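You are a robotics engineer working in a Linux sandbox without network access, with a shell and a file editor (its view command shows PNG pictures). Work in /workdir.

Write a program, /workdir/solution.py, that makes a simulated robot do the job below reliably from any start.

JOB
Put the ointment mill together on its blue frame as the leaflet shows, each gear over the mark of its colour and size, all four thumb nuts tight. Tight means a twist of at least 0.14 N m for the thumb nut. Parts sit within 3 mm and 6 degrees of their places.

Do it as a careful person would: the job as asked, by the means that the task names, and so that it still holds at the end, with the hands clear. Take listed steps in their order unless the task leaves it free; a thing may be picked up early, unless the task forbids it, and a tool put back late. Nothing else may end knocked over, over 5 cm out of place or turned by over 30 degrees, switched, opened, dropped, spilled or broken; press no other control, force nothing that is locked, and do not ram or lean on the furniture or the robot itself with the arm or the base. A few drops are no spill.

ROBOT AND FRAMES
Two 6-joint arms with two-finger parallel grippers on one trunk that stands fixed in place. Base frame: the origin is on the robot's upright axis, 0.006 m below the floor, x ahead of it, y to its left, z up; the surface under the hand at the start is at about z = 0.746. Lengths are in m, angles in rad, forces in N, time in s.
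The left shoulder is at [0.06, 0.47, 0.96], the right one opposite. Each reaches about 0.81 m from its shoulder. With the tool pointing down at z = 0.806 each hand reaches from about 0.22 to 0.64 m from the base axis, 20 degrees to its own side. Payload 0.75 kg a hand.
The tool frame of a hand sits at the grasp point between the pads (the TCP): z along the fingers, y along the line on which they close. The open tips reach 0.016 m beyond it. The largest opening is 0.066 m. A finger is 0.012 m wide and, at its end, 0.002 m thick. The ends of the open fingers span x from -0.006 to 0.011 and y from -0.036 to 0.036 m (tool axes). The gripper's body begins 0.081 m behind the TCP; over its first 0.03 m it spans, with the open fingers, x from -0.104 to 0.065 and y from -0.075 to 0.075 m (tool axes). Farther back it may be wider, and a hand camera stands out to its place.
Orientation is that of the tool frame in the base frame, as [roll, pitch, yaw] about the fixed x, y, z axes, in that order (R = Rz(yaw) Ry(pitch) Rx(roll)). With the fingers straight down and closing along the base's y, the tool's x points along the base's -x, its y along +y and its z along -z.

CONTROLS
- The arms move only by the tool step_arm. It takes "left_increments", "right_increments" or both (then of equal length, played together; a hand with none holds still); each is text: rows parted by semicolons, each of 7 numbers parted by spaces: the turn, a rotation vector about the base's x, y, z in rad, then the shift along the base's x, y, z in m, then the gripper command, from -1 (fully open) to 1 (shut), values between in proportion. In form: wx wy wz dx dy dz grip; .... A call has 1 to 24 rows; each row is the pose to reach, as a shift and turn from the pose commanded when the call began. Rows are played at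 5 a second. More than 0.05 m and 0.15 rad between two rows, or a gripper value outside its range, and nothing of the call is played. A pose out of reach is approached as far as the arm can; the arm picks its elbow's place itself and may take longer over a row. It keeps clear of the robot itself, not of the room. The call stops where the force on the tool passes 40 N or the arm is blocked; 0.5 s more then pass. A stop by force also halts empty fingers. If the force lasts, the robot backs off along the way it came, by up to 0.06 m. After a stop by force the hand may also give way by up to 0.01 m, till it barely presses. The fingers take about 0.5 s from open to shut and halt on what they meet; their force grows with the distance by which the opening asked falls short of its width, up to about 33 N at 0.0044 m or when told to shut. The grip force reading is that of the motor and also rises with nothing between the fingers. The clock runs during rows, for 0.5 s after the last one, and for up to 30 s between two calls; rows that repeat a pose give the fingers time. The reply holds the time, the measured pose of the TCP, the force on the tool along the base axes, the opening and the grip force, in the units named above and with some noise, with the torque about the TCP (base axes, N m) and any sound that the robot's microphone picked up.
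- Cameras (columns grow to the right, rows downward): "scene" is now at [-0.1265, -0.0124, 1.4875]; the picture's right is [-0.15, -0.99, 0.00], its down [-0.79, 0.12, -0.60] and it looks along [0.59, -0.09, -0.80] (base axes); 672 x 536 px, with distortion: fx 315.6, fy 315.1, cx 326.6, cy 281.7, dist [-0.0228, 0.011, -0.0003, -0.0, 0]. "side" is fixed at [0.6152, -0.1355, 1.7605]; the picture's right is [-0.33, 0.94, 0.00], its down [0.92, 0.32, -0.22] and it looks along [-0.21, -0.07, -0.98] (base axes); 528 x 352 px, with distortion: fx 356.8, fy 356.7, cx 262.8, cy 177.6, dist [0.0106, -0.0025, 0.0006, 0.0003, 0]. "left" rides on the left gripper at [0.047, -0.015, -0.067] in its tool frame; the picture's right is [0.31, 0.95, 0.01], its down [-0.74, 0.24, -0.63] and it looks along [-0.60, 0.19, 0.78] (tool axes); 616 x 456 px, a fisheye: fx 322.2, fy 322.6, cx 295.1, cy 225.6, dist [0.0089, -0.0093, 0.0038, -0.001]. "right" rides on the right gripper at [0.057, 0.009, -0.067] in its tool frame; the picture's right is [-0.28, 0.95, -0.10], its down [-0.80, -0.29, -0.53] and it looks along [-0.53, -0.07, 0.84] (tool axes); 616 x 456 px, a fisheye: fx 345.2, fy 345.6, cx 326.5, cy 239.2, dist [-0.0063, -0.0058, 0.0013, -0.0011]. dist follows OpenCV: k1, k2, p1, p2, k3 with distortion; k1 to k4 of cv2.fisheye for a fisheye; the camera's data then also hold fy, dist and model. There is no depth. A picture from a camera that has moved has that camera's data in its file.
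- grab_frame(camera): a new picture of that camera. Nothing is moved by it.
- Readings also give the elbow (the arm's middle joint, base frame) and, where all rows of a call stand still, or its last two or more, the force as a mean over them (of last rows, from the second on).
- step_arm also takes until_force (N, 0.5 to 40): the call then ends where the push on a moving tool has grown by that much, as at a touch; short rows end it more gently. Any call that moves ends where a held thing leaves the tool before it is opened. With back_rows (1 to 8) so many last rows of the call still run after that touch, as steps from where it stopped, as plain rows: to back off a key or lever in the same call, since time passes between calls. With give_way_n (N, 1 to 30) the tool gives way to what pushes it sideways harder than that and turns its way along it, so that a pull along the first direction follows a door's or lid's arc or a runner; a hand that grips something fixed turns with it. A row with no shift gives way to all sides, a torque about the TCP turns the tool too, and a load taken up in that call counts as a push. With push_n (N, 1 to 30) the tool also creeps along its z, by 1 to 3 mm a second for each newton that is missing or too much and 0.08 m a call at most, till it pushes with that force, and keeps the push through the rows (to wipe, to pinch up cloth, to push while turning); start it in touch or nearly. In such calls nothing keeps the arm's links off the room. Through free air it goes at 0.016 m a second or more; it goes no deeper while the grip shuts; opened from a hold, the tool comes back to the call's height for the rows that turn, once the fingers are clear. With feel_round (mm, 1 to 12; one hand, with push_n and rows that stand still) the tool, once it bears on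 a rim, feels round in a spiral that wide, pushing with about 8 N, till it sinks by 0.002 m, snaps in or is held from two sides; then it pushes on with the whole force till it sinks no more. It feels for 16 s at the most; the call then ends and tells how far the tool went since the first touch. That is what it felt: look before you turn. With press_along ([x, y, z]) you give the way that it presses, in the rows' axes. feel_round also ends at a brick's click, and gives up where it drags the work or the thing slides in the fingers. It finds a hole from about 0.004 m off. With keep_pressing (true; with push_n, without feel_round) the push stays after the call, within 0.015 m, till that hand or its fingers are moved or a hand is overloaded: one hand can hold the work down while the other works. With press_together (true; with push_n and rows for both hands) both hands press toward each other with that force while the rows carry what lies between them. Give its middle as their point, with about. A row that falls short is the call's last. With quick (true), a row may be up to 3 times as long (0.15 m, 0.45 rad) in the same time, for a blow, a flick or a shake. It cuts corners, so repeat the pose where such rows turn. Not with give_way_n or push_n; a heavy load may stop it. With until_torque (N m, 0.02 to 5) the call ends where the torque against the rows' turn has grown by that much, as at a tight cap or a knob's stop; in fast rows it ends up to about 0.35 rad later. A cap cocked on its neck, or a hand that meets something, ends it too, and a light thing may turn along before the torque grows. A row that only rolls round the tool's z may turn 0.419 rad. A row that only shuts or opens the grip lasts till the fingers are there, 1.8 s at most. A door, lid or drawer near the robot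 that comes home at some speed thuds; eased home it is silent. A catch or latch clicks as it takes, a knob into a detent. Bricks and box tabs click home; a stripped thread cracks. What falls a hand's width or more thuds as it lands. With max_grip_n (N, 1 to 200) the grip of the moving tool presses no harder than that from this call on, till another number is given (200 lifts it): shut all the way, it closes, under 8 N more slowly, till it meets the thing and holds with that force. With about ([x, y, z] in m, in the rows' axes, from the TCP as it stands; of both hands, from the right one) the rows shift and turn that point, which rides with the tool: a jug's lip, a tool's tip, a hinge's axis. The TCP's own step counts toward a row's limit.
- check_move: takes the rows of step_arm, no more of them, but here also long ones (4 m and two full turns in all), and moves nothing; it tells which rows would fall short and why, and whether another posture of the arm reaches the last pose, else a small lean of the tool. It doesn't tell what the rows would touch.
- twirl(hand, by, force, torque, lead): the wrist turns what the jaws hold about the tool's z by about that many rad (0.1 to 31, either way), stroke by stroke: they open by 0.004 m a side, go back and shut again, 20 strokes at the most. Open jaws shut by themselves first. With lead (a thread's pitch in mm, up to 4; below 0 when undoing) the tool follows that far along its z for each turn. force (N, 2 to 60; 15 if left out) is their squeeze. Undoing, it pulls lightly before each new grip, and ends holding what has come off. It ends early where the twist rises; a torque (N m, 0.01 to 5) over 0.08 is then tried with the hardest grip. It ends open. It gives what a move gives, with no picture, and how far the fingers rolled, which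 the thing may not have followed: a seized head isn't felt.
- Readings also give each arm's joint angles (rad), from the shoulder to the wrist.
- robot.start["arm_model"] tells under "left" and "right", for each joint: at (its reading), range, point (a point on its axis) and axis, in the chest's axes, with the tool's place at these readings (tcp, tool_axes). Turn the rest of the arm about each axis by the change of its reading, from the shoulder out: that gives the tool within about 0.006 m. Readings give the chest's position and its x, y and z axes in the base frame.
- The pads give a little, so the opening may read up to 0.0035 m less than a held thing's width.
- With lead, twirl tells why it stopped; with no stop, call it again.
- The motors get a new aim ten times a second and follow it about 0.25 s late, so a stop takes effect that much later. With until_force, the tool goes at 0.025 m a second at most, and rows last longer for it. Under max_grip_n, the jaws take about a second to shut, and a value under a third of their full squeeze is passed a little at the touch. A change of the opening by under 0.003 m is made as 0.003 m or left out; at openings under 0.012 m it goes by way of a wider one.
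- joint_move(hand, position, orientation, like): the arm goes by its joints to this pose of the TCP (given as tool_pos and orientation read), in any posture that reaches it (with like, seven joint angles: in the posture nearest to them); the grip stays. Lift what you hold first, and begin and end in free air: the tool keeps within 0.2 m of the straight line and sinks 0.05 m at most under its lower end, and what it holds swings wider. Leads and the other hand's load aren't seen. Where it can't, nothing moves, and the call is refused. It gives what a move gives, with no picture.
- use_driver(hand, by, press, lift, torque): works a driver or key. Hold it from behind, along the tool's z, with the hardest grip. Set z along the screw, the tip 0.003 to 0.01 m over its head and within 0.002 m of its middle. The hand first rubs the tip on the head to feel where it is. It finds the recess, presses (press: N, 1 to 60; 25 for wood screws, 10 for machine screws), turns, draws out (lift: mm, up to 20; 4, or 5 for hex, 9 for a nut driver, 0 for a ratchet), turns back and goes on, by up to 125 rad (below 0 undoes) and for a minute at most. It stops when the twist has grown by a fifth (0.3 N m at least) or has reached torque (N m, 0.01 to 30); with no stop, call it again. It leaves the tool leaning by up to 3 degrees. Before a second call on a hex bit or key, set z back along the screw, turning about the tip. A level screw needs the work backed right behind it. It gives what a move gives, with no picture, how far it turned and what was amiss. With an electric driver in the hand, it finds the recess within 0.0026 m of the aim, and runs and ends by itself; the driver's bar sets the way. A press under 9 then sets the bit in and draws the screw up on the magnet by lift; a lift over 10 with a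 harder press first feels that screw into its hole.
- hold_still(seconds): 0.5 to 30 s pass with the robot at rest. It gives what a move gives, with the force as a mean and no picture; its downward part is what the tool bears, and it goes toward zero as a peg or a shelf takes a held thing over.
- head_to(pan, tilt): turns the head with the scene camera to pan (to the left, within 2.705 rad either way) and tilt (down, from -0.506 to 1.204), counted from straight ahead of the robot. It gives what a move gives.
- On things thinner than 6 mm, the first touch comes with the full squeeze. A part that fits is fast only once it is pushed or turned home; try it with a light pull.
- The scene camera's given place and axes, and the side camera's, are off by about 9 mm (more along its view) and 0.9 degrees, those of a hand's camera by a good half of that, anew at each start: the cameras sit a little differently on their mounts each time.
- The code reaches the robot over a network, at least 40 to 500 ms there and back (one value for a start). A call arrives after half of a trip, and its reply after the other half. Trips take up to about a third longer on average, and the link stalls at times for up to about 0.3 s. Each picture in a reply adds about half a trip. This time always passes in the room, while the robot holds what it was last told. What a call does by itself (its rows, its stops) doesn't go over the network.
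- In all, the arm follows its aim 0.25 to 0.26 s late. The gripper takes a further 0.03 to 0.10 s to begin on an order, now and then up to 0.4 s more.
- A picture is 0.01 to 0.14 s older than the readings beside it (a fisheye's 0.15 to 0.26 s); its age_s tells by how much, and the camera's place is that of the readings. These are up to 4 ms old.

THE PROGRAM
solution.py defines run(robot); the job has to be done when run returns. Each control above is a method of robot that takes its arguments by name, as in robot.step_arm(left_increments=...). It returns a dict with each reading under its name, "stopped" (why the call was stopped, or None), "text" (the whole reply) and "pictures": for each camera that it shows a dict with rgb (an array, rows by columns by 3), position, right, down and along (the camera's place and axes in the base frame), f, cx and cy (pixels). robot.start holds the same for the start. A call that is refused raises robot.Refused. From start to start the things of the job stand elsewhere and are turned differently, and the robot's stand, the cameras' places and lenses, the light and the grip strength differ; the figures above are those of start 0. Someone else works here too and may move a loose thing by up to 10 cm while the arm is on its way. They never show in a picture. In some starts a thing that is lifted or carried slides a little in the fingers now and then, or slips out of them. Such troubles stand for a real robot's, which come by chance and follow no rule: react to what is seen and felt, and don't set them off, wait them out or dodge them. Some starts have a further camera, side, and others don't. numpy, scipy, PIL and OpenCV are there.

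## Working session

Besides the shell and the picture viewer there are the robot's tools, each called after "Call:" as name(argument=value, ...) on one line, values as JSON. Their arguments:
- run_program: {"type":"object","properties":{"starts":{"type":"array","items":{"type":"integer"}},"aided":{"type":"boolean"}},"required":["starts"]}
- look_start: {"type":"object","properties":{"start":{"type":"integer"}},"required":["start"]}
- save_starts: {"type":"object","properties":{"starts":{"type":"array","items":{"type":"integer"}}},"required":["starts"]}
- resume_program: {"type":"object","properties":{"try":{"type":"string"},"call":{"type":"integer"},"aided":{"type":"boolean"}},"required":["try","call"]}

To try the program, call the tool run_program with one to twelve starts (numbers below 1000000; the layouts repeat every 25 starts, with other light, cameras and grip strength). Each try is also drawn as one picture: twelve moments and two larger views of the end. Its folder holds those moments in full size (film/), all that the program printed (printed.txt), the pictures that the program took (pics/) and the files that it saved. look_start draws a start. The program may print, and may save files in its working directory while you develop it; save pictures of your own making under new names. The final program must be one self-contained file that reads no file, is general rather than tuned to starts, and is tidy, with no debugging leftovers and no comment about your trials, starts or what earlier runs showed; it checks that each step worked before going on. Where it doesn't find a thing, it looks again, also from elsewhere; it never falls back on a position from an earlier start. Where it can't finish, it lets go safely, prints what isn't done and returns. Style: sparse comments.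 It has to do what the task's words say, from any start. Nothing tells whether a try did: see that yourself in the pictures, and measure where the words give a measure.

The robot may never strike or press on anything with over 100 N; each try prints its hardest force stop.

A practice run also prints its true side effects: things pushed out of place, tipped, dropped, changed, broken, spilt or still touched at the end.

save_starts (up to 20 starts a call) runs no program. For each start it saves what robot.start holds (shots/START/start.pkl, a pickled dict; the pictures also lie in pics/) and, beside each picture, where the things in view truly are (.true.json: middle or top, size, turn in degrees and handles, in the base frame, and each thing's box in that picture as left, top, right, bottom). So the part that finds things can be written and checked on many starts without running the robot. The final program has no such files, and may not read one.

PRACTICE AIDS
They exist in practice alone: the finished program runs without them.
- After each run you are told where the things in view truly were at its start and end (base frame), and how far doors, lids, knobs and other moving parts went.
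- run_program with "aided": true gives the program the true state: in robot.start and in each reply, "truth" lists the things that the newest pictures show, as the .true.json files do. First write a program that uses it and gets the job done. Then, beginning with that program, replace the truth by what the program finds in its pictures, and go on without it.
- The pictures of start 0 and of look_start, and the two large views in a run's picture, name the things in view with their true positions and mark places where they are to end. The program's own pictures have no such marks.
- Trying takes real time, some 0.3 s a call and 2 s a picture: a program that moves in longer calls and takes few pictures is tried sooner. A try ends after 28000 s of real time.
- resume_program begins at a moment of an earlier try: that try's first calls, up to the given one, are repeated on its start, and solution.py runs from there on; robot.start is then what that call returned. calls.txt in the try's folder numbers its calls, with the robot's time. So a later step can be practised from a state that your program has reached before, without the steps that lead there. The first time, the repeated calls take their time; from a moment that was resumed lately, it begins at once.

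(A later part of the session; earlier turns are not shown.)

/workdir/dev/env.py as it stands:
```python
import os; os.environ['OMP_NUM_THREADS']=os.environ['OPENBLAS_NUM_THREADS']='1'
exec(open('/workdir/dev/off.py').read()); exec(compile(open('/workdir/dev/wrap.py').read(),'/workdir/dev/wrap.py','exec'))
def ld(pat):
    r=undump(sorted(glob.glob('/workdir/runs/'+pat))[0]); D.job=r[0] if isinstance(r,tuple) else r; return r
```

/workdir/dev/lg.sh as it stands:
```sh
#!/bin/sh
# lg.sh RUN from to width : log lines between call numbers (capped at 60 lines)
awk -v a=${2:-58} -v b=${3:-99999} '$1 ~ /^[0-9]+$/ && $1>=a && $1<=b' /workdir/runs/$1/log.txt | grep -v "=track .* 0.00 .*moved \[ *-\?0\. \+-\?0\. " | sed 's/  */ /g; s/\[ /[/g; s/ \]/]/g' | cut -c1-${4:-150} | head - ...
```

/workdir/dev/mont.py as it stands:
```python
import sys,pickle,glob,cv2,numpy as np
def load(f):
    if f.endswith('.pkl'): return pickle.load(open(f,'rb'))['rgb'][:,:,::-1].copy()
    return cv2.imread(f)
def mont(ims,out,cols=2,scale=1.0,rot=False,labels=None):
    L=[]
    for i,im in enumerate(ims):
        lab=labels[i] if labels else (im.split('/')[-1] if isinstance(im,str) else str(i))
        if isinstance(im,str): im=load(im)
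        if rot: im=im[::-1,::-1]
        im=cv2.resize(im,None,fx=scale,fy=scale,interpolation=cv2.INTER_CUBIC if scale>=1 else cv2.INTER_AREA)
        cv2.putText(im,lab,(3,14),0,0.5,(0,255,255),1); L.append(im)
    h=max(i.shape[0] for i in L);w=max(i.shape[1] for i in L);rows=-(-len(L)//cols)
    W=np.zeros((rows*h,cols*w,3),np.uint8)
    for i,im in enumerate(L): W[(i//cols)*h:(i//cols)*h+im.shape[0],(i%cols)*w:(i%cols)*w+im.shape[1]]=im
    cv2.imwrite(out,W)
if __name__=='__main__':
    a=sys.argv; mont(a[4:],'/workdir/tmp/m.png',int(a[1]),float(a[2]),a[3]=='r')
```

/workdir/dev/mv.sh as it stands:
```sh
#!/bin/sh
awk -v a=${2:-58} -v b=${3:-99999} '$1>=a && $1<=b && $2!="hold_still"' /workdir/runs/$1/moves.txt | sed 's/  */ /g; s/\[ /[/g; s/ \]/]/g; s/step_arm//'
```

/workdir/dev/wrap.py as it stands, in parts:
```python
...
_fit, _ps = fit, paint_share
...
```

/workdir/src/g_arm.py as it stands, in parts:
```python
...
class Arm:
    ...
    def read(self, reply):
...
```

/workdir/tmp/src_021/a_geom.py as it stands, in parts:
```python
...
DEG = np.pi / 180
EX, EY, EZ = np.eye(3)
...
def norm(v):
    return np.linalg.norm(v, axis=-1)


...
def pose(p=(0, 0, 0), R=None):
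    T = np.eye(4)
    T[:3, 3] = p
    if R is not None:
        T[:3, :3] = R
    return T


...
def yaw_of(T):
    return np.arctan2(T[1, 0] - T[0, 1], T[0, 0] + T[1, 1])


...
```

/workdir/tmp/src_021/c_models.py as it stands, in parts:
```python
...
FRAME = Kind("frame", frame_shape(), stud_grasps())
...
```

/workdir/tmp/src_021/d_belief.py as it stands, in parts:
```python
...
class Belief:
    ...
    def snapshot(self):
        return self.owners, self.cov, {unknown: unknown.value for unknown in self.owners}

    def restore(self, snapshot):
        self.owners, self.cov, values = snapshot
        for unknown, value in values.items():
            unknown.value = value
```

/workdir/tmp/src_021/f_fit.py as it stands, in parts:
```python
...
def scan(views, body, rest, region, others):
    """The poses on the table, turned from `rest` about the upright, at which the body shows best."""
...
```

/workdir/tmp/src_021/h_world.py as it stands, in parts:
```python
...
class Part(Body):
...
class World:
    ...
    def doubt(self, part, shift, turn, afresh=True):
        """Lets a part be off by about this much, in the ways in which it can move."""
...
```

View /workdir/tmp/m.png

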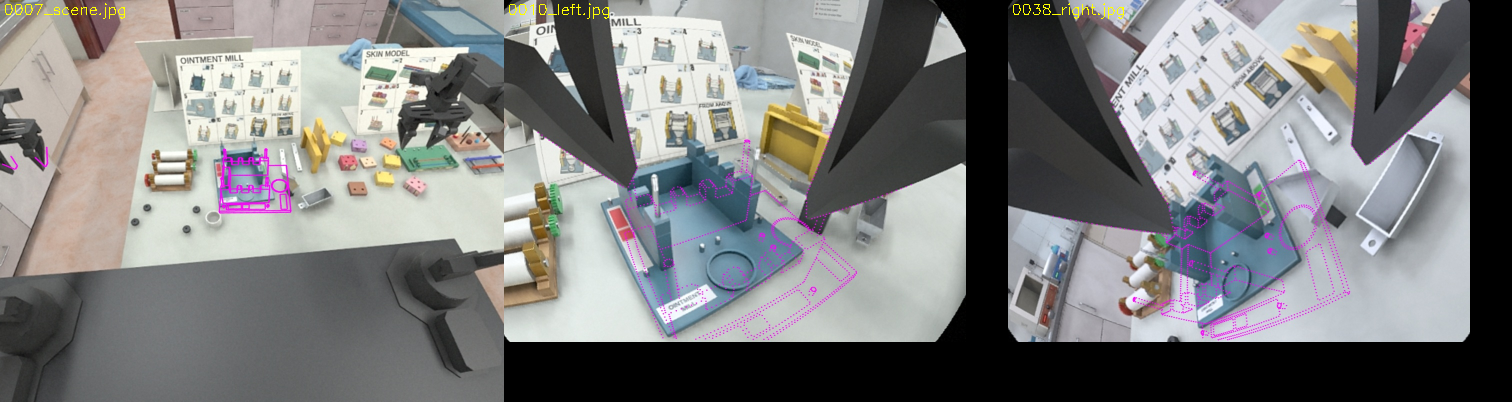

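```bash
cd /workdir && cat > tmp/t1.py <<'EOF'
exec(open('dev/env.py').read())
for d in sorted(glob.glob('runs/02[12]_start*')):
    if not glob.glob(d+'/st/*calibrate*'): continue
    job,a,k=ld(d[5:]+'/st/*calibrate*'); view=a[1]; w=job.world; rest=pose(EZ*w.height); out=[]
    t=time.time()
    for T in scan([view], Part(FRAME, w, rest), rest, ((0.34, 0.76), (-0.36, 0.2)), [])[:5]:
        f=Part(FRAME,w,T); p=_ps([view],f,[]); w.frame=f; snap=w.belief.snapshot(); w.doubt(f,0.008,3*DEG); sh=_fit(w.belief,[(view,f)]); p2=_ps([view],f,[])
        out.append('%d,%d@%d p%.2f s%.2f p%.2f'%(*(T[:2,3]*1e3),yaw_of(T)/DEG,p,sh[0],p2)); w.belief.restore(snap)
    print(d[9:],' | '.join(out), '%.1f'%(time.time()-t))
EOF
python3 tmp/t1.py; cat src/d_belief.py | sed -n '1,159p'
```

```text
start13 510,-79@-84 p0.95 s0.81 p0.97 | 570,-79@89 p0.94 s0.60 p0.94 | 485,-79@-86 p0.97 s0.81 p0.97 | 500,-109@-71 p0.84 s0.50 p0.95 | 535,-74@94 p0.97 s0.57 p0.94 7.0
start14 510,-19@-109 p0.92 s0.79 p0.92 | 575,-39@68 p0.97 s0.60 p0.94 | 535,-49@-20 p0.92 s0.38 p0.89 | 530,-24@-109 p0.92 s0.79 p0.92 | 455,-9@-94 p0.94 s0.47 p0.97 7.1
start22 485,-69@-89 p1.00 s0.84 p1.00 | 545,-69@89 p1.00 s0.64 p1.00 | 565,-74@86 p0.91 s0.54 p0.94 | 420,-74@-84 p0.92 s0.53 p1.00 | 440,-104@-40 p0.92 s0.39 p0.87 7.0
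start8 500,-39@-97 p0.57 s0.80 p0.61 | 680,-34@89 p0.53 s0.44 p0.53 | 650,-9@99 p0.58 s0.38 p0.53 | 665,-59@79 p0.60 s0.42 p0.64 | 620,-54@30 p0.54 s0.33 p0.68 7.0
start1 515,-154@-97 p0.83 s0.81 p0.80 | 470,-144@-102 p0.86 s0.81 p0.80 | 635,-164@86 p0.69 s0.43 p0.67 | 605,-164@81 p0.71 s0.54 p0.69 | 470,-179@-63 p0.82 s0.32 p0.74 6.5
start10 510,-134@-102 p0.97 s0.84 p0.97 | 490,-129@-102 p0.94 s0.84 p0.97 | 450,-124@-97 p0.97 s0.66 p0.94 | 385,-109@-104 p0.77 s0.38 p0.71 | 470,-184@-10 p0.95 s0.41 p0.95 6.9
start12 470,-144@-97 p0.97 s0.81 p0.97 | 525,-149@81 p1.00 s0.60 p1.00 | 480,-159@-91 p0.89 s0.81 p0.97 | 425,-134@-99 p1.00 s0.81 p0.97 | 445,-154@-91 p0.87 s0.81 p0.97 7.1
start2 590,-64@-84 p0.94 s0.84 p1.00 | 655,-64@89 p0.97 s0.67 p1.00 | 690,-64@84 p0.83 s0.51 p0.88 | 565,-64@-89 p0.97 s0.84 p1.00 | 595,-24@-168 p0.89 s0.46 p0.92 7.1
start3 565,-134@-99 p0.94 s0.83 p1.00 | 635,-139@84 p0.91 s0.61 p0.97 | 655,-144@84 p0.89 s0.62 p0.97 | 610,-139@86 p0.97 s0.65 p1.00 | 525,-89@165 p0.89 s0.41 p0.77 7.1
start4 495,-14@-94 p0.97 s0.82 p0.97 | 475,-14@-94 p0.91 s0.82 p0.97 | 555,-19@86 p1.00 s0.55 p1.00 | 585,-24@84 p0.91 s0.56 p0.94 | 435,-49@-17 p0.92 s0.40 p0.92 6.1
start5 450,-54@-5 p0.90 s0.42 p0.82 | 490,-14@-86 p0.91 s0.78 p0.97 | 560,-14@94 p0.94 s0.61 p1.00 | 485,-44@-63 p0.92 s0.35 p0.79 | 465,-14@-89 p0.92 s0.78 p0.97 7.3
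start6 560,-119@-89 p0.94 s0.83 p0.97 | 540,-119@-86 p0.95 s0.83 p0.97 | 635,-119@91 p0.92 s0.65 p0.94 | 590,-119@91 p0.97 s0.57 p0.97 | 505,-124@-86 p0.92 s0.83 p0.97 7.6
start7 525,-44@-94 p0.97 s0.84 p0.97 | 505,-74@-7 p0.95 s0.45 p0.85 | 565,-49@86 p1.00 s0.58 p1.00 | 535,-84@-74 p0.84 s0.43 p0.87 | 485,0@148 p0.89 s0.39 p0.86 7.1
start9 515,-184@-104 p0.53 s0.84 p0.61 | 660,-219@76 p0.59 s0.50 p0.59 | 480,-175@-102 p0.46 s0.84 p0.61 | 680,-235@68 p0.53 s0.49 p0.42 | 700,-240@68 p0.47 s0.51 p0.49 5.3
# ---------------------------------------------------------------- what is known, and how well

class Numbers:
    """Unknowns that add up."""

    def __init__(self, value):
        self.value = np.array(value, float)

    def nudge(self, step):
        self.value = self.value + step


class Offset(Numbers):
    """An unknown pose; its error is a shift and a turn in its own axes."""

    def nudge(self, step):
        self.value = self.value @ pose(step[:3], rot(step[3:]))


def twist_matrix(T):
    """Takes a shift and turn in the axes of T to the motion about the base's origin."""
    R = T[:3, :3]
    return np.block([[R, np.cross(T[:3, 3], R.T).T], [np.zeros((3, 3)), R]])


class Node:
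    """A pose that hangs on its parent's."""

    def __init__(self, parent, offset):
        self.parent = parent
        self.offset = offset if isinstance(offset, Offset) else Offset(offset)

    @property
    def T(self):
        return self.offset.value if self.parent is None else self.parent.T @ self.offset.value

    def twists(self):
        return [(self.offset, twist_matrix(self.T))] + (self.parent.twists() if self.parent else [])

    def hang(self, parent, T):
        self.parent, self.offset.value = parent, inv(parent.T) @ T

    @contextlib.contextmanager
    def supposed(self, T):
        kept = self.offset.value
        self.hang(self.parent, T)
        try:
            yield
        finally:
            self.offset.value = kept


class Solid:
    """A shape at a fixed pose."""

    def __init__(self, shape, T, scale=1.0):
        self.shape, self.T, self.scale = shape, T, scale
        self.middle = self.world(shape.middle)

    def local(self, points):
        return (points - self.T[:3, 3]) @ self.T[:3, :3] / self.scale

    def world(self, points):
        return apply(self.T, np.asarray(points) * self.scale)

    def hides(self, eye, points, grow):
        eye, points = self.local(eye), self.local(points)
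        near = norm(np.cross(unit(points - eye), self.shape.middle - eye)) < self.shape.reach + grow
        if near.any():
            near[near] = np.isfinite(self.shape.crossings(eye, points[near], grow)).any(1)
        return near

    def distance(self, points, enough):
        """How near the points come, or `enough` where all are farther off."""
        points = self.local(points)
        near = (abs(points - self.shape.middle) < self.shape.half + enough).all(1)
        return min(enough, self.shape.distance(points[near]).min()) if near.any() else enough

    def clearance(self, other, enough):
        if norm(self.middle - other.middle) > self.shape.reach + other.shape.reach + enough:
            return enough
        return min(a.distance(b.world(b.shape.wire), enough) for a, b in ((self, other), (other, self)))


class Body(Node):
    """A thing whose pose is being estimated."""

    def __init__(self, name, shape, parent, offset, scale=None):
        super().__init__(parent, offset)
        self.name, self.shape, self.scale = name, shape, scale or Numbers([1.0])

    def solid(self, T=None):
        return Solid(self.shape, self.T if T is None else T, self.scale.value[0])


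class Belief:
    """The joint covariance of all unknowns."""

    def __init__(self):
        self.owners, self.cov = [], np.zeros((0, 0))

    def slot(self, unknown):
        return np.array([i for i, owner in enumerate(self.owners) if owner is unknown], int)

    def drop(self, unknown):
        keep = [i for i, owner in enumerate(self.owners) if owner is not unknown]
        self.owners, self.cov = [self.owners[i] for i in keep], self.cov[np.ix_(keep, keep)]

    def fix(self, unknown):
        """Takes an unknown's value as certain."""
        slot = self.slot(unknown)
        self.cov = self.cov - self.cov[:, slot] @ np.linalg.pinv(self.cov[np.ix_(slot, slot)], 1e-9) @ self.cov[slot]
        self.drop(unknown)

    def loosen(self, unknown, spread):
        """Adds independent errors, given as standard deviations or as the columns of a matrix."""
        spread = np.diag(spread) if np.ndim(spread) == 1 else spread
        if unknown not in self.owners:
            self.owners = self.owners + [unknown] * len(spread)
        self.cov = np.pad(self.cov, (0, len(self.owners) - len(self.cov)))
        self.cov[np.ix_(self.slot(unknown), self.slot(unknown))] += spread @ spread.T

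    def start(self, unknown, spread):
        self.drop(unknown)
        self.loosen(unknown, spread)

    def pass_on(self, old, keep, spread):
        """A new offset that keeps a share of the old one, which stays as it is from now on."""
        new = Offset(nudged(np.eye(4), keep * gap(old.value, np.eye(4))))
        factor = np.array([keep if owner is old else 1.0 for owner in self.owners])
        self.owners = [new if owner is old else owner for owner in self.owners]
        self.cov = self.cov * np.outer(factor, factor)
        self.loosen(new, np.sqrt(1 - keep ** 2) * spread)
        return new

    def matrix(self, terms):
        result = np.zeros((len(terms[0][1]), len(self.owners)))
        for unknown, block in terms:
            if unknown in self.owners:
                result[:, self.slot(unknown)] += block
        return result

    def root(self):
        values, vectors = np.linalg.eigh(self.cov)
        return vectors * np.sqrt(np.maximum(values, 0))

    def nudge(self, step):
        for unknown in dict.fromkeys(self.owners):
            unknown.nudge(step[self.slot(unknown)])

    def snapshot(self):
        return self.owners, self.cov, {unknown: unknown.value for unknown in self.owners}

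    def restore(self, snapshot):
        self.owners, self.cov, values = snapshot
        for unknown, value in values.items():
            unknown.value = value
```

```bash
cd /workdir && dev/lg.sh 022_start9 165 198 170 40 | grep -v "settle\|reach_for" | head -24; dev/mv.sh 022_start9 193 196 | cut -c1-200; dev/mv.sh 022_start9 231 235 | cut -c1-200;  dev/mv.sh 022_start3 183 185 | cut -c1-200; dev/mv.sh 022_start12 166 168 | cut -c1-200
```

```text
 167 335 =set_grip left 0.00 45.50
 170 339 =track pot 0.71 ['0.74/123'] moved [-0.2 0.6 0.1 0.1 -0.2 0.] vs truth [-0.3 -2.2 1.5] yaw 0/-61 tilt 1/1
 170 339 set_down pot [360. 125.6 740.8]@-0 .
 171 343 =travel left [360.3 125.1 790.8]@-53 [-1.4 0.9 7.6 0.6 0. -0.2]
 173 344 =track pot 0.74 ['0.78/123'] moved [0.1 0. 0. 0.1 -0.1 0.] vs truth [0.7 -1.4 2.3] yaw -0/-62 tilt 1/1
 180 355 =sink 6 [1.2 -0.9 1.5 -0. 0.1 0.] Fz 10.50
 180 355 release pot . [361.2 124.7 740.8]@0
 182 358 =set_grip left 61.42 61.40
 185 362 =track pot 0.86 ['0.90/120', 'p1.00'] moved [0.5 -0.6 1.1 -0.1 -0.1 -0.] vs truth [0.9 -1.1 0.7] yaw 0/-61 tilt 0/0
 185 362 =best_carry frame <left c5.5 lean56 drop0>
 185 362 =best_carry frame <right c1.0 lean32 drop0>
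 185 362 slide frame frame (<left c5.5 lean56 drop0>,<right c1.0 lean32 drop0>) .
 186 369 =travel left [493.2 -150. 901.9]@-58 [0.2 4.6 11.6 0.8 0.6 0.1]
 188 370 =track frame 0.79 ['0.80/502', 'p0.91'] moved [-0. -0.3 0.5 -0. 0. -0.1] vs truth [-1.2 -3.6 0.9] yaw -103/-103 tilt 0/0
 191 374 =track frame 0.77 ['0.78/572', 'p0.83'] moved [-0.1 0.4 -0.1 0. 0.1 -0.1] vs truth [-1.2 -3.4 0.9] yaw -103/-103 tilt 0/0
 196 383 =set_grip left 0.00 1.20
 196 383 TROUBLE slide the frame is not where it was
 196 383 recover the frame is not where it was
 196 383 let_go left
 197 386 =set_grip left 13.38 13.10
 198 388 let_go right
 198 388 regain_frame
193  l [496. -144.6 865.7] F[-10.3 14. 2.2] tz0.05 q6 -0.15 o31.5/0 d[4. 5.8 -1.1 -0.9 0.2 -2.1 48.9]
194  l [495.7 -146.6 858.4] F[0.9 -1.9 3.8] tz-0.03 q6 -0.17 o31.5/0 d[-4.5 0.8 -2.2 0.1 -0.9 -9.9 48.9]
195  l [494.9 -145.5 847.4] F[-4.3 7.6 3.6] tz0.05 q6 -0.18 o31.5/0 d[4.6 1.2 1.8 0.1 0.3 -9.9 48.9]
196  l [495.4 -145.6 847.7] F[2.9 -3. 3.6] tz-0.04 q6 -0.18 o1.2/30 d[0. 0. 0. 0. 0. 0. 1000.]
231  r [469.6 -250.5 869.4] F[-3.1 -0.8 -1.9] tz-0.17 q6 1.60 o31.1/0 d[-12.6 13.2 1.4 -2. 0.1 -6.6 48.9]
232  r [469.9 -251.6 858.4] F[1.4 1. 4.9] tz0.17 q6 1.54 o31.1/0 d[3.7 -9.8 -13.1 -1.5 -2.5 -18.6 48.9]
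233  r [469.1 -251.9 847.9] F[-3.7 -1.3 3.9] tz0.20 q6 1.52 o31.1/0 d[-2.5 7.4 2.5 1.4 0.4 -8.3 48.9]
234  r [469.3 -251.9 847.5] F[-5.5 -0.7 2.2] tz0.03 q6 1.52 o3.0/30 d[0. 0. 0. 0. 0. 0. 1000.]
235  l [494.7 -145.9 845.5] F[-11.3 11.8 -0.3] tz-0.05 q6 -0.18 o0.7/30 r [467.8 -250.9 847.7] F[-5.3 0. -2.3] tz-0.10 q6 1.52 o3.0/30 d[-0. -0.7 20.7 -21. 9. -25.7 1000.] d[-0.7 0.5 21.1 -18.7 8.4 4.
183  l [560. -91. 856.] F[-11.3 10.8 2.] tz0.06 q6 -0.22 o31.1/0 d[11.8 6.8 2.1 -1.2 -0.2 -19.4 46.7]
184  l [559.7 -90.9 844.7] F[-10.3 9.7 4.1] tz-0.07 q6 -0.23 o31.1/0 d[-4.5 1.6 -4. -0.3 -0.5 -10.2 46.7]
185  l [559.3 -91.3 844.3] F[-6.4 4.5 3.6] tz-0.05 q6 -0.25 o1.3/33 d[0. 0. 0. 0. 0. 0. 1000.]
166  l [361.2 -72.9 847.8] F[15.1 -16.8 0.] tz-0.07 q6 1.58 o2.8/32 r [342.5 -183.9 855.1] F[19.1 13.6 -13.2] tz-0.12 q6 1.62 o3.0/33 d[-1.6 -0.8 41.6 -27.6 1.4 0.2 1000.] d[1.2 -0. 42.7 -22.7 1.3 0.1
167  l [341.5 -59.6 846.9] F[17.1 -22.1 -2.2] tz-0.38 q6 1.50 o3.4/33 r [321.2 -169.8 855.9] F[-2.1 0.8 -4.3] tz-0.04 q6 1.62 o1.9/33 d[-1.9 -0.6 61.6 -19.4 14.2 0.2 1000.] d[0.3 -0.1 62.8 -12. 15.3 0
168  l [332. -42.1 847.3] F[21.1 -27.2 -7.8] tz-0.16 q6 1.41 o3.6/33 r [312.2 -150.2 851.8] F[-12. -4. 2.9] tz-0.27 q6 1.56 o1.0/33 d[-2.3 -1.1 99. -14. 16.3 0.3 1000.] d[2.8 -0.3 99.9 -2.8 16.1 -8.7 
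```

```bash
cd /workdir && dev/lg.sh 022_start6 396 545 150 200 | grep -v "settle\|reach_for\|let_go\|set_grip\|=travel\|misfit" | head -50
```

```text
 401 574 =track pot 0.81 ['0.85/113'] moved [0.2 0.1 -0. -0. 0.3 -0.] vs truth [-3.5 0.5 0.9] yaw -0/-94 tilt 2/2
 401 574 fit_in pot (0,-87.4000,12,0)
 403 582 =vantage left [95.6 55.2 912.4]@-45
 407 588 =follow_mill True ['0.50/1079'] [-0.1 0.8 -0.6 -0. 0. 0.1] [0.4 0.8 -0.1 -0. 0. 0.1] vs truth [-4. 0. 0.3] yaw -93/-93 tilt 0/0
 407 588 =track pot 0.59 ['0.61/196'] moved [0.1 -0.1 0.4 -0.1 -0.1 -0.] vs truth [-3.5 0.1 1.8] yaw -54/-147 tilt 1/1
 407 588 insert pot . (right,left)
 411 592 =follow_mill False ['0.49/986', '0.49/988'] [0. -0. 0. 0. -0. 0.] [0. -0. 0. -0. -0. -0.] vs truth [-4. 0. 0.3] yaw -93/-93 tilt 0/0
 411 592 TROUBLE insert the frame is not where it was
 411 592 recover the frame is not where it was
 411 592 =best_carry pot <right c0.4 lean10 drop0>
 411 592 =ferry pot <right c0.4 lean10 drop0>
 411 592 set_down pot [240. 91. 740.5]@-34 .
 415 604 =track pot 0.83 ['0.87/113'] moved [-0.2 0.1 -0.3 0.2 0.1 0.] vs truth [-3.1 0.2 1.] yaw -34/-127 tilt 1/1
 423 614 =sink 5 [0.9 1.7 0.4 0.2 -0.1 0.] Fz 3.00
 423 614 release pot . [240.9 92.7 740.5]@-34
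 428 620 =track pot 0.88 ['0.93/109', 'p1.00'] moved [1.8 1.3 0.4 0.1 0. -0.] vs truth [-3.5 0.6 0.3] yaw -34/-127 tilt 0/0
 428 620 regain_frame
 432 629 =track frame 0.76 ['0.76/820', 'p0.93', '0.50/847', 'p0.89', '0.25/825', 'p0.65', '0.20/831', 'p0.50', '0.15/802', 'p0.53'] moved [0.7 -1.8 -
 439 645 =follow_mill True ['0.77/2539'] [-0.4 1.2 0.3 -0. 0. -0.3] [-0. 0.6 0.5 0. -0. -0.3] vs truth [-4.6 -0.5 0.5] yaw -93/-93 tilt 0/0
 439 645 regain pot
 439 645 search_table .
 449 665 =track pot 0.63 ['0.64/376', 'p1.00'] moved [-0.7 -0.6 0.1 -0. 0. 0.] vs truth [-4. 0.2 0.3] yaw 0/-127 tilt 0/0
 449 665 =track pot 0.63 ['0.64/376', 'p1.00'] moved [-10.7 -25.5 0.2 -0. 0. 0.1] vs truth [-3.8 0.9 0.3] yaw 0/-127 tilt 0/0
 449 665 =find pot vs truth [-3.8 0.9 0.3] yaw 0/-127 tilt 0/0
 449 665 install pot (0,-87.4000,12,0)
 449 665 =best_carry pot <right c0.4 lean10 drop0>
 449 665 pick pot <right c0.4 lean10 drop0>
 452 672 =track pot 0.86 ['0.92/98', 'p1.00'] moved [0.1 0.3 0.2 0. -0. 0.] vs truth [-3.8 1.1 0.3] yaw 0/-127 tilt 0/0
 456 676 =track pot 0.86 ['0.90/110', 'p1.00'] moved [0. 0.1 0.1 -0. 0. -0.] vs truth [-3.8 1.2 0.3] yaw 0/-127 tilt 0/0
 463 685 =track pot 0.77 ['0.81/113'] moved [0.1 0.8 -0.3 -0.2 0.1 -0.] vs truth [-3.5 0.4 0.1] yaw 0/-127 tilt 3/2
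 463 685 fit_in pot (0,-87.4000,12,0)
 466 698 =vantage left [94.8 55.9 912.5]@-45
 470 703 =follow_mill False ['0.49/1065', '0.49/1067'] [0. -0. 0. 0. 0. 0.] [0. -0. -0. -0. 0. 0.] vs truth [-4.6 -0.5 0.5] yaw -93/-93 tilt 0/0
 470 703 TROUBLE fit_in the frame is not where it was
 470 703 recover the frame is not where it was
 470 703 =best_carry pot <right c0.4 lean10 drop0>
 470 703 =ferry pot <right c0.4 lean10 drop0>
 470 703 set_down pot [240. 91. 740.5]@-73 .
 474 715 =track pot 0.82 ['0.86/113'] moved [-0. -0. 0. -0. 0. -0.] vs truth [-3.5 0.2 0.6] yaw -74/159 tilt 1/2
 483 726 =sink 7 [1.1 1.3 -0.1 0.3 0.2 -0.] Fz 6.90
 483 726 release pot . [241.1 92.3 740.5]@-73
 488 731 =track pot 0.87 ['0.91/110', 'p1.00'] moved [0.6 1.2 0.1 0. 0. -0.] vs truth [-4.3 0.4 0.3] yaw -73/160 tilt 0/0
 488 731 regain_frame
 492 740 =track frame 0.76 ['0.76/818', 'p0.93', '0.24/814', 'p0.52', '0.51/848', 'p0.89', '0.53/841', 'p1.00', '0.20/828', 'p0.40'] moved [0.3 -0.3 -
 498 753 =follow_mill True ['0.76/2540'] [0.2 0.3 0.3 -0. 0. -0.1] [0. -0. 0.1 0. 0. -0.1] vs truth [-4.4 -0.5 0.5] yaw -93/-93 tilt 0/0
 498 753 regain pot
 498 753 search_table .
 508 771 =track pot 0.63 ['0.64/376', 'p1.00'] moved [-0.6 -0.7 0.1 -0. 0. 0.] vs truth [-4.7 -0.2 0.3] yaw 0/160 tilt 0/0
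 508 771 =track pot 0.62 ['0.63/376', 'p1.00'] moved [-5.6 -25.6 0.1 -0. 0. 0.1] vs truth [-4.6 0.5 0.3] yaw 0/160 tilt 0/0
 508 771 =find pot vs truth [-4.7 -0.2 0.3] yaw 0/160 tilt 0/0
```

```bash
cd /workdir && python3 dev/mont.py 2 0.7 n runs/022_start6/ov/0410*.jpg runs/022_start6/ov/0411*.jpg; dev/mv.sh 022_start4 212 216 | cut -c1-120;  dev/mv.sh 022_start4 744 748 | cut -c1-140; dev/mv.sh 022_start6 957 961 | cut -c1-140; dev/mv.sh 022_start7 283 286 | cut -c1-140; dev/lg.sh 022_start7 284 290 120 5;  dev/mv.sh 022_start7 316 318 | cut -c1-140; dev/mv.sh 022_start3 406 408 | cut -c1-140
```

```text
212  r [327.9 -454.3 1055.9] F[1. -0.7 -6.2] tz-0.04 q6 0.04 o31.2/0 d[-420.6 -460.5 1472.9 53.4 -380.5 173.6 38.1]
213  l [630.3 211.2 788.6] F[-21.2 8.9 0.5] tz-0.16 q6 -1.55 o35.0/33 d[-13.4 104.6 232.7 -311.6 -219.3 114.1 1000.]
214  l [623.8 213. 788.7] F[-20.9 8.1 1.] tz-0.10 q6 -1.52 o35.0/32 d[14.1 15.6 95.8 -147.1 -98.6 165.2 1000.]
215  l [613.1 215.3 792.3] F[-10.2 3.8 -0.8] tz0.01 q6 -1.50 o35.0/33 d[9.2 3.5 23.9 -88.3 -13.2 168.1 1000.]
216  l [570.6 232.7 924.] F[22. -8.6 -4.4] tz0.06 q6 -1.47 o35.0/33 d[-1.3 0.8 -5.5 -49.7 19.2 147. 1000.]
744  r [410. -76.5 879.2] F[2. 2.5 -2.3] tz-0.03 q6 0.12 o40.3/0 d[-10.8 9.9 -0.8 -0.5 -0.4 -8.9 -204.4]
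745  r [409.4 -74.9 873.5] F[12.6 16.1 -2.1] tz0.02 q6 -2.88 o40.3/0 d[17.2 -92.6 3003.2 0. 0. 0. -204.4]
746  r [412.5 -77. 873.4] F[13.9 15. 0.6] tz-0.26 q6 -2.86 o22.4/33 d[0. 0. 0. 0. 0. 0. 1000.]
747  r [406.5 -93.7 875.1] F[4.2 4.5 8.2] tz-0.01 q6 -0.45 o13.7/33 d[-33.2 178.4 -5787.1 0. 0. 0. 1000.]
748  r [406.6 -94.1 875.2] F[2.5 2.2 1.] tz-0.02 q6 -0.45 o33.8/0 d[0. 0. 0. 0. 0. 0. -22.6]
957  r [411.8 -41.1 880.2] F[3.1 2.9 -0.9] tz0.01 q6 -0.13 o38.1/0 d[8.9 -11.2 2.7 0.9 0.1 7.6 -150.6]
958  r [411.6 -42.3 871.2] F[10.8 14. -1.6] tz0.00 q6 -2.87 o38.1/0 d[-102.1 -131.3 2753.3 0. 0. 0. -150.6]
959  r [411.7 -40.7 872.3] F[2.8 3.5 -0.7] tz-0.04 q6 -2.88 o20.6/33 d[0. 0. 0. 0. 0. 0. 1000.]
960  r [415.5 -65.8 869.4] F[2.2 -0.7 1.7] tz0.12 q6 2.48 o0.0/26 d[214.4 275.5 -5779.5 0. 0. 0. 1000.]
961  r [411.6 -57.8 872.2] F[-4.2 -5. 0.8] tz0.04 q6 2.49 o31.8/0 d[0. 0. 0. 0. 0. 0. 31.2]
283  l [287.1 42. 852.7] F[16.1 1.4 -1.8] tz-0.13 q6 0.64 o3.2/29 r [275.2 -67.5 845.5] F[-14.4 -21. 13.9] tz-0.31 q6 1.53 o1.8/29 d[0.3 0.5
284  l [287.3 42.5 852.6] F[21.5 3.3 -0.5] tz-0.19 q6 1.07 o3.2/29 r [273.7 -66.2 843.6] F[-12.3 -18.8 8.9] tz-0.27 q6 1.49 o1.6/29 d[0.8 0.
285  l [287.7 42.2 853.] F[-0.5 -1.6 1.1] tz0.23 q6 1.17 o3.2/29 r [273.7 -66.1 843.1] F[0.9 -0.5 0.6] tz-0.15 q6 1.48 o1.4/29 d[0.8 -0.3 87
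286  l [283.3 43. 854.] F[5.3 -0.5 -1.3] tz-0.13 q6 1.32 o3.2/29 r [268.3 -66.4 844.8] F[-6.8 -3.7 -6.5] tz-0.05 q6 1.44 o1.4/29 d[0.8 -0.2 
 285 571 !! step_arm stopped in row 3 (left hand): the arm was blocked; the commanded pose is now the measured one
 290 580 =set_grip left 31.55 31.20
317  l [608.4 166. 802.3] F[-16.9 9. 1.6] tz0.05 q6 -1.00 o33.8/29 d[15. 54.7 -83.8 -286.6 -169.8 65.3 1000.]
318  l [474.3 79.9 931.3] F[15.9 -14.6 -4.2] tz0.02 q6 -0.75 o33.6/29 d[-9.1 -21.9 -38.5 -138.7 -86.1 146.8 1000.]
407  l [583.3 129.3 802.7] F[-10.8 10.3 -1.5] tz-0.10 q6 -0.35 o33.5/33 d[23.4 15.2 -210.5 -302.9 -162.8 50.6 1000.]
408  l [381.6 -12.9 925.1] F[1.7 -4. -6.3] tz-0.03 q6 -0.19 o33.5/33 d[-55.1 -68.7 -157.6 -205.4 -139.9 134.3 1000.]
```

View /workdir/tmp/m.png

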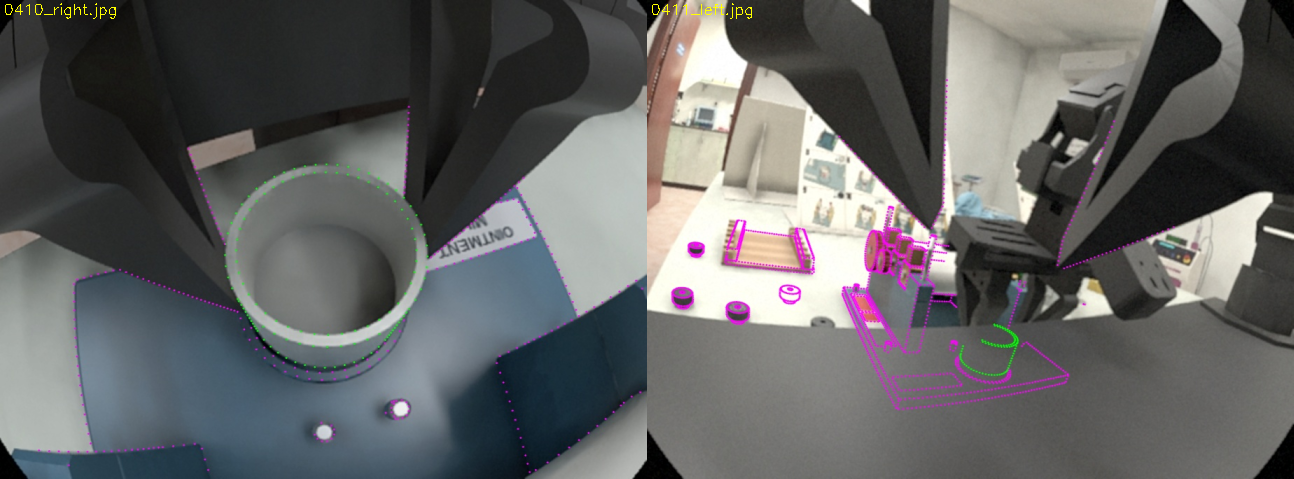

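```bash
cd /workdir && cat > dev/strokes.py <<'EOF'
import sys,re,glob,numpy as np
np.set_printoptions(precision=1,suppress=True)
def nums(s): return [float(x) for x in re.findall(r'-?\d+\.?\d*',s)]
def table(run):
    log=open(run+'/log.txt').read().split('\n'); starts=[int(l.split()[0]) for l in log if ' screw_down thumb' in l]
    M={int(l.split()[0]):l for l in open(run+'/moves.txt') if 'step_arm' in l}
    for s in starts:
        def P(n):
            l=M[n]; return np.array(nums(re.search(r'[lr] \[(.*?)\]',l)[1])), np.array(nums(re.search(r'F\[(.*?)\]',l)[1])), float(re.search(r' o([\d.]+)/',l)[1]), float(re.search(r'/(\d+)',l)[1]), float(re.search(r'q6 (\S+)',l)[1]), l.split()[2], float(re.search(r'tz(\S+)',l)[1])
        rows=[]; n=s+1
        while n in M: rows.append(P(n)); n+=1
        yield s,P(s),rows
if __name__=='__main__':
  for run in sorted(glob.glob('/workdir/runs/'+sys.argv[1]+'*')):
    for s,p0,rows in table(run):
        I=[i for i in range(1,len(rows)-1) if rows[i][3]>15 and rows[i-1][3]<15]
        if len(sys.argv)>2:
            if s in eval(sys.argv[2]):
                for i in I: print(s,'back',rows[i-1][0]-p0[0],rows[i-1][1],'shut',(rows[i][0]-p0[0])[:2],rows[i][2],'end',rows[i+1][0]-p0[0],rows[i+1][2])
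        else: print(run[14:],s,p0[5],'%d,%d'%tuple(p0[0][:2]),'n',len(I),'back',' '.join('%.0f'%np.linalg.norm((rows[i-1][0]-p0[0])[:2]) for i in I),'end',' '.join('%.0f'%np.linalg.norm((rows[i+1][0]-p0[0])[:2]) for i in I),'o %.1f..%.1f'%(min(r[2] for r in rows if r[3]>15),max(r[2] for r in rows if r[3]>15)),'tz %.2f'%max(r[6] for r in rows))
EOF
python3 dev/strokes.py 02[12] | sed 's/_start/:/'; python3 dev/strokes.py 022_start4 "range(760,900)" | head -8
```

```text
021:13 730 r 405,-90 n 7 back 1 1 2 2 1 1 0 end 1 1 1 1 1 1 1 o 22.4..23.2 tz 0.28
021:13 837 l 399,33 n 8 back 1 1 1 1 0 0 1 0 end 2 0 0 1 0 1 1 1 o 22.4..23.2 tz 0.52
021:13 964 r 274,-95 n 7 back 0 1 2 1 1 0 0 end 1 1 1 1 1 1 1 o 22.4..23.2 tz 0.39
021:13 1072 l 271,28 n 7 back 0 1 1 1 0 1 1 end 0 1 1 0 1 1 2 o 22.4..23.2 tz 0.27
021:22 834 r 405,-76 n 7 back 1 1 0 2 1 0 1 end 0 0 1 2 1 1 1 o 22.0..23.0 tz 0.29
021:22 934 l 403,39 n 7 back 1 0 1 0 0 1 1 end 2 1 1 0 0 1 1 o 22.0..23.0 tz 0.45
021:22 1040 r 278,-76 n 7 back 1 0 1 1 1 1 1 end 1 1 1 1 1 1 1 o 22.0..23.0 tz 0.33
021:22 1165 l 276,42 n 7 back 1 1 1 1 1 2 2 end 1 1 1 1 1 1 2 o 22.0..23.0 tz 0.29
021:8 636 r 410,-88 n 8 back 1 1 1 1 1 1 0 0 end 1 1 1 2 1 1 0 0 o 22.4..24.5 tz 0.31
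021:8 748 l 412,31 n 8 back 2 1 1 0 2 2 1 1 end 1 1 1 1 0 2 1 1 o 22.4..24.5 tz 0.31
021:8 859 r 272,-85 n 8 back 0 1 1 2 2 2 2 2 end 1 1 1 1 3 2 2 1 o 23.8..24.5 tz 0.39
021:8 962 l 272,32 n 8 back 0 1 0 1 1 1 1 1 end 1 1 1 2 2 2 1 1 o 23.8..24.5 tz 0.36
022:10 703 r 408,-164 n 8 back 0 1 2 2 1 1 1 1 end 1 1 1 1 1 0 1 1 o 22.4..23.4 tz 0.28
022:10 830 r 414,-47 n 8 back 1 1 2 1 0 1 1 1 end 0 1 1 1 1 2 1 1 o 22.4..23.4 tz 0.30
022:10 960 r 280,-158 n 8 back 1 1 3 2 2 2 2 1 end 1 1 2 1 2 1 2 2 o 22.4..23.2 tz 0.36
022:10 1078 r 285,-42 n 8 back 2 0 1 1 1 1 0 1 end 1 0 1 0 1 1 1 0 o 22.4..23.2 tz 0.29
022:12 767 r 389,-113 n 6 back 0 1 2 1 1 0 end 0 1 2 1 1 0 o 22.8..23.8 tz 0.40
022:12 873 l 408,9 n 6 back 1 1 0 2 2 2 end 1 1 0 2 1 2 o 22.8..23.5 tz 0.33
022:12 981 r 258,-96 n 6 back 1 1 0 1 1 1 end 1 1 1 1 1 1 o 22.8..23.8 tz 0.47
022:12 1075 l 275,32 n 6 back 0 1 1 1 1 1 end 1 1 1 1 1 1 o 22.8..23.8 tz 0.29
022:3 774 r 408,-124 n 7 back 1 2 1 1 1 1 1 end 1 2 1 1 2 1 1 o 22.5..23.6 tz 0.49
022:4 744 r 410,-76 n 1 back 2 end 18 o 13.7..22.4 tz 0.02
022:4 759 r 411,-76 n 8 back 1 1 0 1 2 2 1 2 end 1 2 1 1 2 2 2 1 o 22.0..24.3 tz 0.32
022:4 873 l 406,48 n 8 back 1 1 2 1 2 3 1 2 end 3 2 2 1 3 2 1 1 o 22.4..24.3 tz 0.29
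022:4 989 r 275,-79 n 8 back 0 1 1 2 1 1 1 1 end 1 1 2 1 1 1 1 2 o 23.6..24.3 tz 0.34
022:4 1098 l 268,46 n 8 back 1 1 2 1 1 1 2 1 end 1 2 2 1 2 1 2 1 o 23.6..24.3 tz 0.35
022:6 843 r 405,-155 n 7 back 0 1 1 1 1 1 2 end 1 0 1 0 1 0 1 o 21.0..23.1 tz 0.31
022:6 957 r 411,-41 n 1 back 1 end 25 o 0.0..20.6 tz 0.12
022:6 971 r 410,-41 n 6 back 1 1 0 2 0 2 end 1 2 1 2 1 2 o 22.0..22.7 tz 0.28
022:6 1067 r 275,-148 n 7 back 1 1 1 4 1 2 1 end 1 1 1 4 1 2 1 o 22.0..23.1 tz 0.30
022:6 1194 r 282,-33 n 7 back 1 0 2 1 1 1 1 end 1 0 3 1 0 2 1 o 22.0..23.1 tz 0.31
022:7 809 r 408,-73 n 6 back 2 1 1 1 1 0 end 2 1 2 1 1 1 o 22.8..23.8 tz 0.29
022:7 909 l 410,45 n 6 back 1 0 0 1 1 1 end 1 0 1 0 0 1 o 22.8..23.6 tz 0.39
022:7 1012 r 276,-71 n 6 back 0 2 1 1 1 0 end 0 2 1 0 1 0 o 22.8..23.8 tz 0.32
022:7 1111 l 277,47 n 6 back 1 1 1 1 1 2 end 0 2 1 1 1 1 o 22.8..23.8 tz 0.27
873 back [ 0.6 -1.1 -2. ] [ 2.1 -2.5 -2.5] shut [ 0.7 -1.2] 24.3 end [ 1.6 -2.2 -2.4] 23.6
873 back [-1.3 -0.7 -4.2] [-0.7  1.9 -3.3] shut [-0.1  0.2] 22.8 end [-1.8  0.2 -4.9] 22.4
873 back [ 0.1 -2.4  0.4] [ 13.1 -14.9   0.6] shut [ 0.7 -1.7] 23.9 end [ 1.3 -1.7 -0.3] 23.6
873 back [-0.5 -0.8 -1.1] [ 2.4 -2.2 -4.8] shut [-0.1 -0.3] 24.3 end [ 0.5 -1.  -0.9] 23.6
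873 back [ 0.5 -2.3  2.7] [ 4.6 -5.3 -3.1] shut [ 0.5 -2. ] 23.9 end [ 1.7 -2.2  2.2] 23.6
873 back [-0.7 -2.5  1.1] [ 4.1 -4.8 -3.6] shut [ 0.7 -1.5] 23.9 end [ 1.5 -1.9  0.8] 23.6
873 back [-0.7 -1.1  0.4] [  9.6 -11.7  -2.8] shut [ 0.3 -1.2] 23.9 end [ 0.2 -0.7  0.5] 23.6
873 back [-1.2 -1.5  1.5] [ 7.3 -8.3 -2.2] shut [ 0.5 -0.7] 24.3 end [ 0.6 -0.7  1.5] 24.3
```

```bash
cd /workdir && python3 - <<'EOF'
import glob,re
for d in sorted(glob.glob('runs/02[12]_start*')):
    L=open(d+'/log.txt').read().split('\n'); M={int(l.split()[0]):l for l in open(d+'/moves.txt')}
    for i,l in enumerate(L):
        if 'fit_in' in l and 'roller' in l and 'TROUBLE' not in l:
            n=int(l.split()[0]); q3=[re.search(r'q3 (\S+)',x)[1] for x in L[:i] if 'q3' in x][-1]
            st=sum('stopped' in x for x in L[i:i+6])
            P=lambda k: ' '.join(re.search(r'[lr] (\[.*?\] F\[.*?\])',M[k])[1].split())
            if float(q3)<0.95: print(d[9:],l.split()[3],q3,'stops',st,P(n-3),P(n-2))
EOF
dev/lg.sh 022_start7 255 292 130 | grep -E "slide|track |follow|frame_track"; dev/mv.sh 022_start7 268 289 | sed 's/tz[^ ]* //g; s/d\[.*//' | cut -c1-130 | tail -14
```

```text
start13 drive 0.61 stops 0 [612. 165.3 786. ] F[1.9 0.7 3.5] [606.1 168.4 797.2] F[ 7.6 -3.1 -11.1]
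start13 feed 0.83 stops 0 [501.1 203.4 790.5] F[-15.9 5.7 3.4] [494.7 206.3 805.3] F[ 2.6 -1.1 -10.8]
start14 drive 0.80 stops 0 [620.1 222. 789.6] F[-2.2 0.2 3.2] [612. 226.5 798.8] F[ 3. -2. -12.7]
start22 drive 0.59 stops 0 [617.9 165.2 789.8] F[ 5.1 -1.7 3. ] [611.4 169.6 800.2] F[ 2.8 -1.6 -11. ]
start22 feed 0.84 stops 0 [506.1 202.7 786.7] F[ 4.3 -0.9 -0.7] [504.6 203.5 800.6] F[ 2.8 -1.1 -11.3]
start8 drive 0.70 stops 1 [648.8 218.8 792.7] F[-1.7 -0.1 2.1] [641.1 223.5 801.3] F[ 4.3 -1.4 -11.9]
start10 drive 0.70 stops 0 [563. 79.3 790.6] F[-14.7 8.6 4.2] [557.3 84.8 800.6] F[ 3.9 -2.2 -11.2]
start12 drive 0.62 stops 0 [595.4 125. 793.9] F[ 7.8 -5.1 0.4] [590.3 130.2 803.9] F[ 4. -3.3 -10.3]
start12 outlet 0.87 stops 0 [551.6 100.3 792.2] F[-9.7 9.4 5.2] [548.5 104.2 806. ] F[ 4.5 -3.2 -11.8]
start3 drive 0.61 stops 0 [610.7 151.8 777.3] F[ 9.2 -4.8 5.8] [602.5 156.2 789.4] F[ 2.7 -1.8 -11.9]
start3 outlet 0.73 stops 1 [605.2 108.4 777. ] F[ 5.1 -5.7 -0.2] [603.9 111.6 792.9] F[ 15.2 -13.8 -12.1]
start4 drive 0.62 stops 3 [641.9 206. 785.3] F[-0.8 0. 1.8] [635.2 209.7 790.2] F[ 13.6 -5.6 -15.4]
start4 feed 0.93 stops 0 [516.1 247.7 785.3] F[14.9 -3.1 2.9] [508.8 249.8 799.9] F[ 2.1 -1.2 -11.1]
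start6 drive 0.74 stops 1 [588.7 109.1 787.1] F[-6.8 3.2 -0.2] [584.6 113.1 798.4] F[ 4.8 -3.3 -10.3]
start7 drive 0.58 stops 1 [622.1 159.7 793. ] F[ 7.8 -3.5 0.9] [618.8 163.2 802.2] F[ 6. -3.5 -11.5]
start7 feed 0.93 stops 0 [506. 157.4 794.2] F[-2.1 -0.6 -1.2] [503.8 158.3 807.2] F[ 3.2 -2.5 -10.3]
 264 530 =track frame 0.81 ['0.81/614', 'p1.00'] moved [0.8 0.7 0.4 0.1 -0. 0.] vs truth [-4. 2.7 0.3] yaw -94/-94 tilt 0/0
 267 534 =track frame 0.79 ['0.80/516', 'p1.00'] moved [0.3 -0. 0.1 0. -0. -0.] vs truth [-3.8 2.7 0.3] yaw -94/-94 tilt 0/0
276  l [385.5 -13. 851.4] F[18.5 -18.5 -2.6] q6 -1.24 o2.0/29 r [372.1 -118.4 847.1] F[16.7 14.8 -11.3] q6 1.74 o2.8/29 
277  l [368. -5.5 851.3] F[21.3 -22. -3.8] q6 -1.25 o2.0/29 r [354.2 -110. 846.8] F[11.2 10.9 -7.9] q6 1.74 o2.2/30 
278  l [351.2 3.5 851.3] F[20.8 -22.1 -7.1] q6 -1.24 o2.2/29 r [336.7 -100.7 846.7] F[9.2 9.5 -5.6] q6 1.73 o1.8/29 
279  l [333.8 13.6 851.6] F[20.4 -20.1 -7.4] q6 -1.19 o2.6/29 r [319. -92. 847.7] F[-0.4 2.6 -5.9] q6 1.69 o1.8/29 
280  l [318.9 22.4 852.] F[19.9 -18.6 -7.5] q6 -1.09 o3.2/29 r [304.1 -84.8 848.1] F[-7.9 -4.4 -4.6] q6 1.67 o1.8/29 
281  l [303.9 31.6 852.1] F[22. -18.4 -8.] q6 -0.85 o3.2/29 r [290.1 -76.2 847.8] F[-8. -7.3 -1.2] q6 1.63 o1.8/29 
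282  l [286.7 41.5 852.6] F[19.9 -15.6 -4.7] q6 -0.19 o3.2/29 r [275.4 -67.3 847.1] F[-9.4 -11. 1.5] q6 1.58 o1.8/29 
283  l [287.1 42. 852.7] F[16.1 1.4 -1.8] q6 0.64 o3.2/29 r [275.2 -67.5 845.5] F[-14.4 -21. 13.9] q6 1.53 o1.8/29 
284  l [287.3 42.5 852.6] F[21.5 3.3 -0.5] q6 1.07 o3.2/29 r [273.7 -66.2 843.6] F[-12.3 -18.8 8.9] q6 1.49 o1.6/29 
285  l [287.7 42.2 853.] F[-0.5 -1.6 1.1] q6 1.17 o3.2/29 r [273.7 -66.1 843.1] F[0.9 -0.5 0.6] q6 1.48 o1.4/29 
286  l [283.3 43. 854.] F[5.3 -0.5 -1.3] q6 1.32 o3.2/29 r [268.3 -66.4 844.8] F[-6.8 -3.7 -6.5] q6 1.44 o1.4/29 
287  l [284.1 43.5 854.1] F[1. 10.5 0.5] q6 1.43 o3.2/29 r [267.5 -66.8 844.4] F[-13. -13.6 -1.7] q6 1.38 o1.4/29 
288  l [284.1 43.5 854.2] F[-0.1 3.7 -6.] q6 1.44 o3.2/29 
289  r [267.4 -66.8 844.4] F[6.3 9.5 -9.1] q6 1.37 o1.4/29 
```

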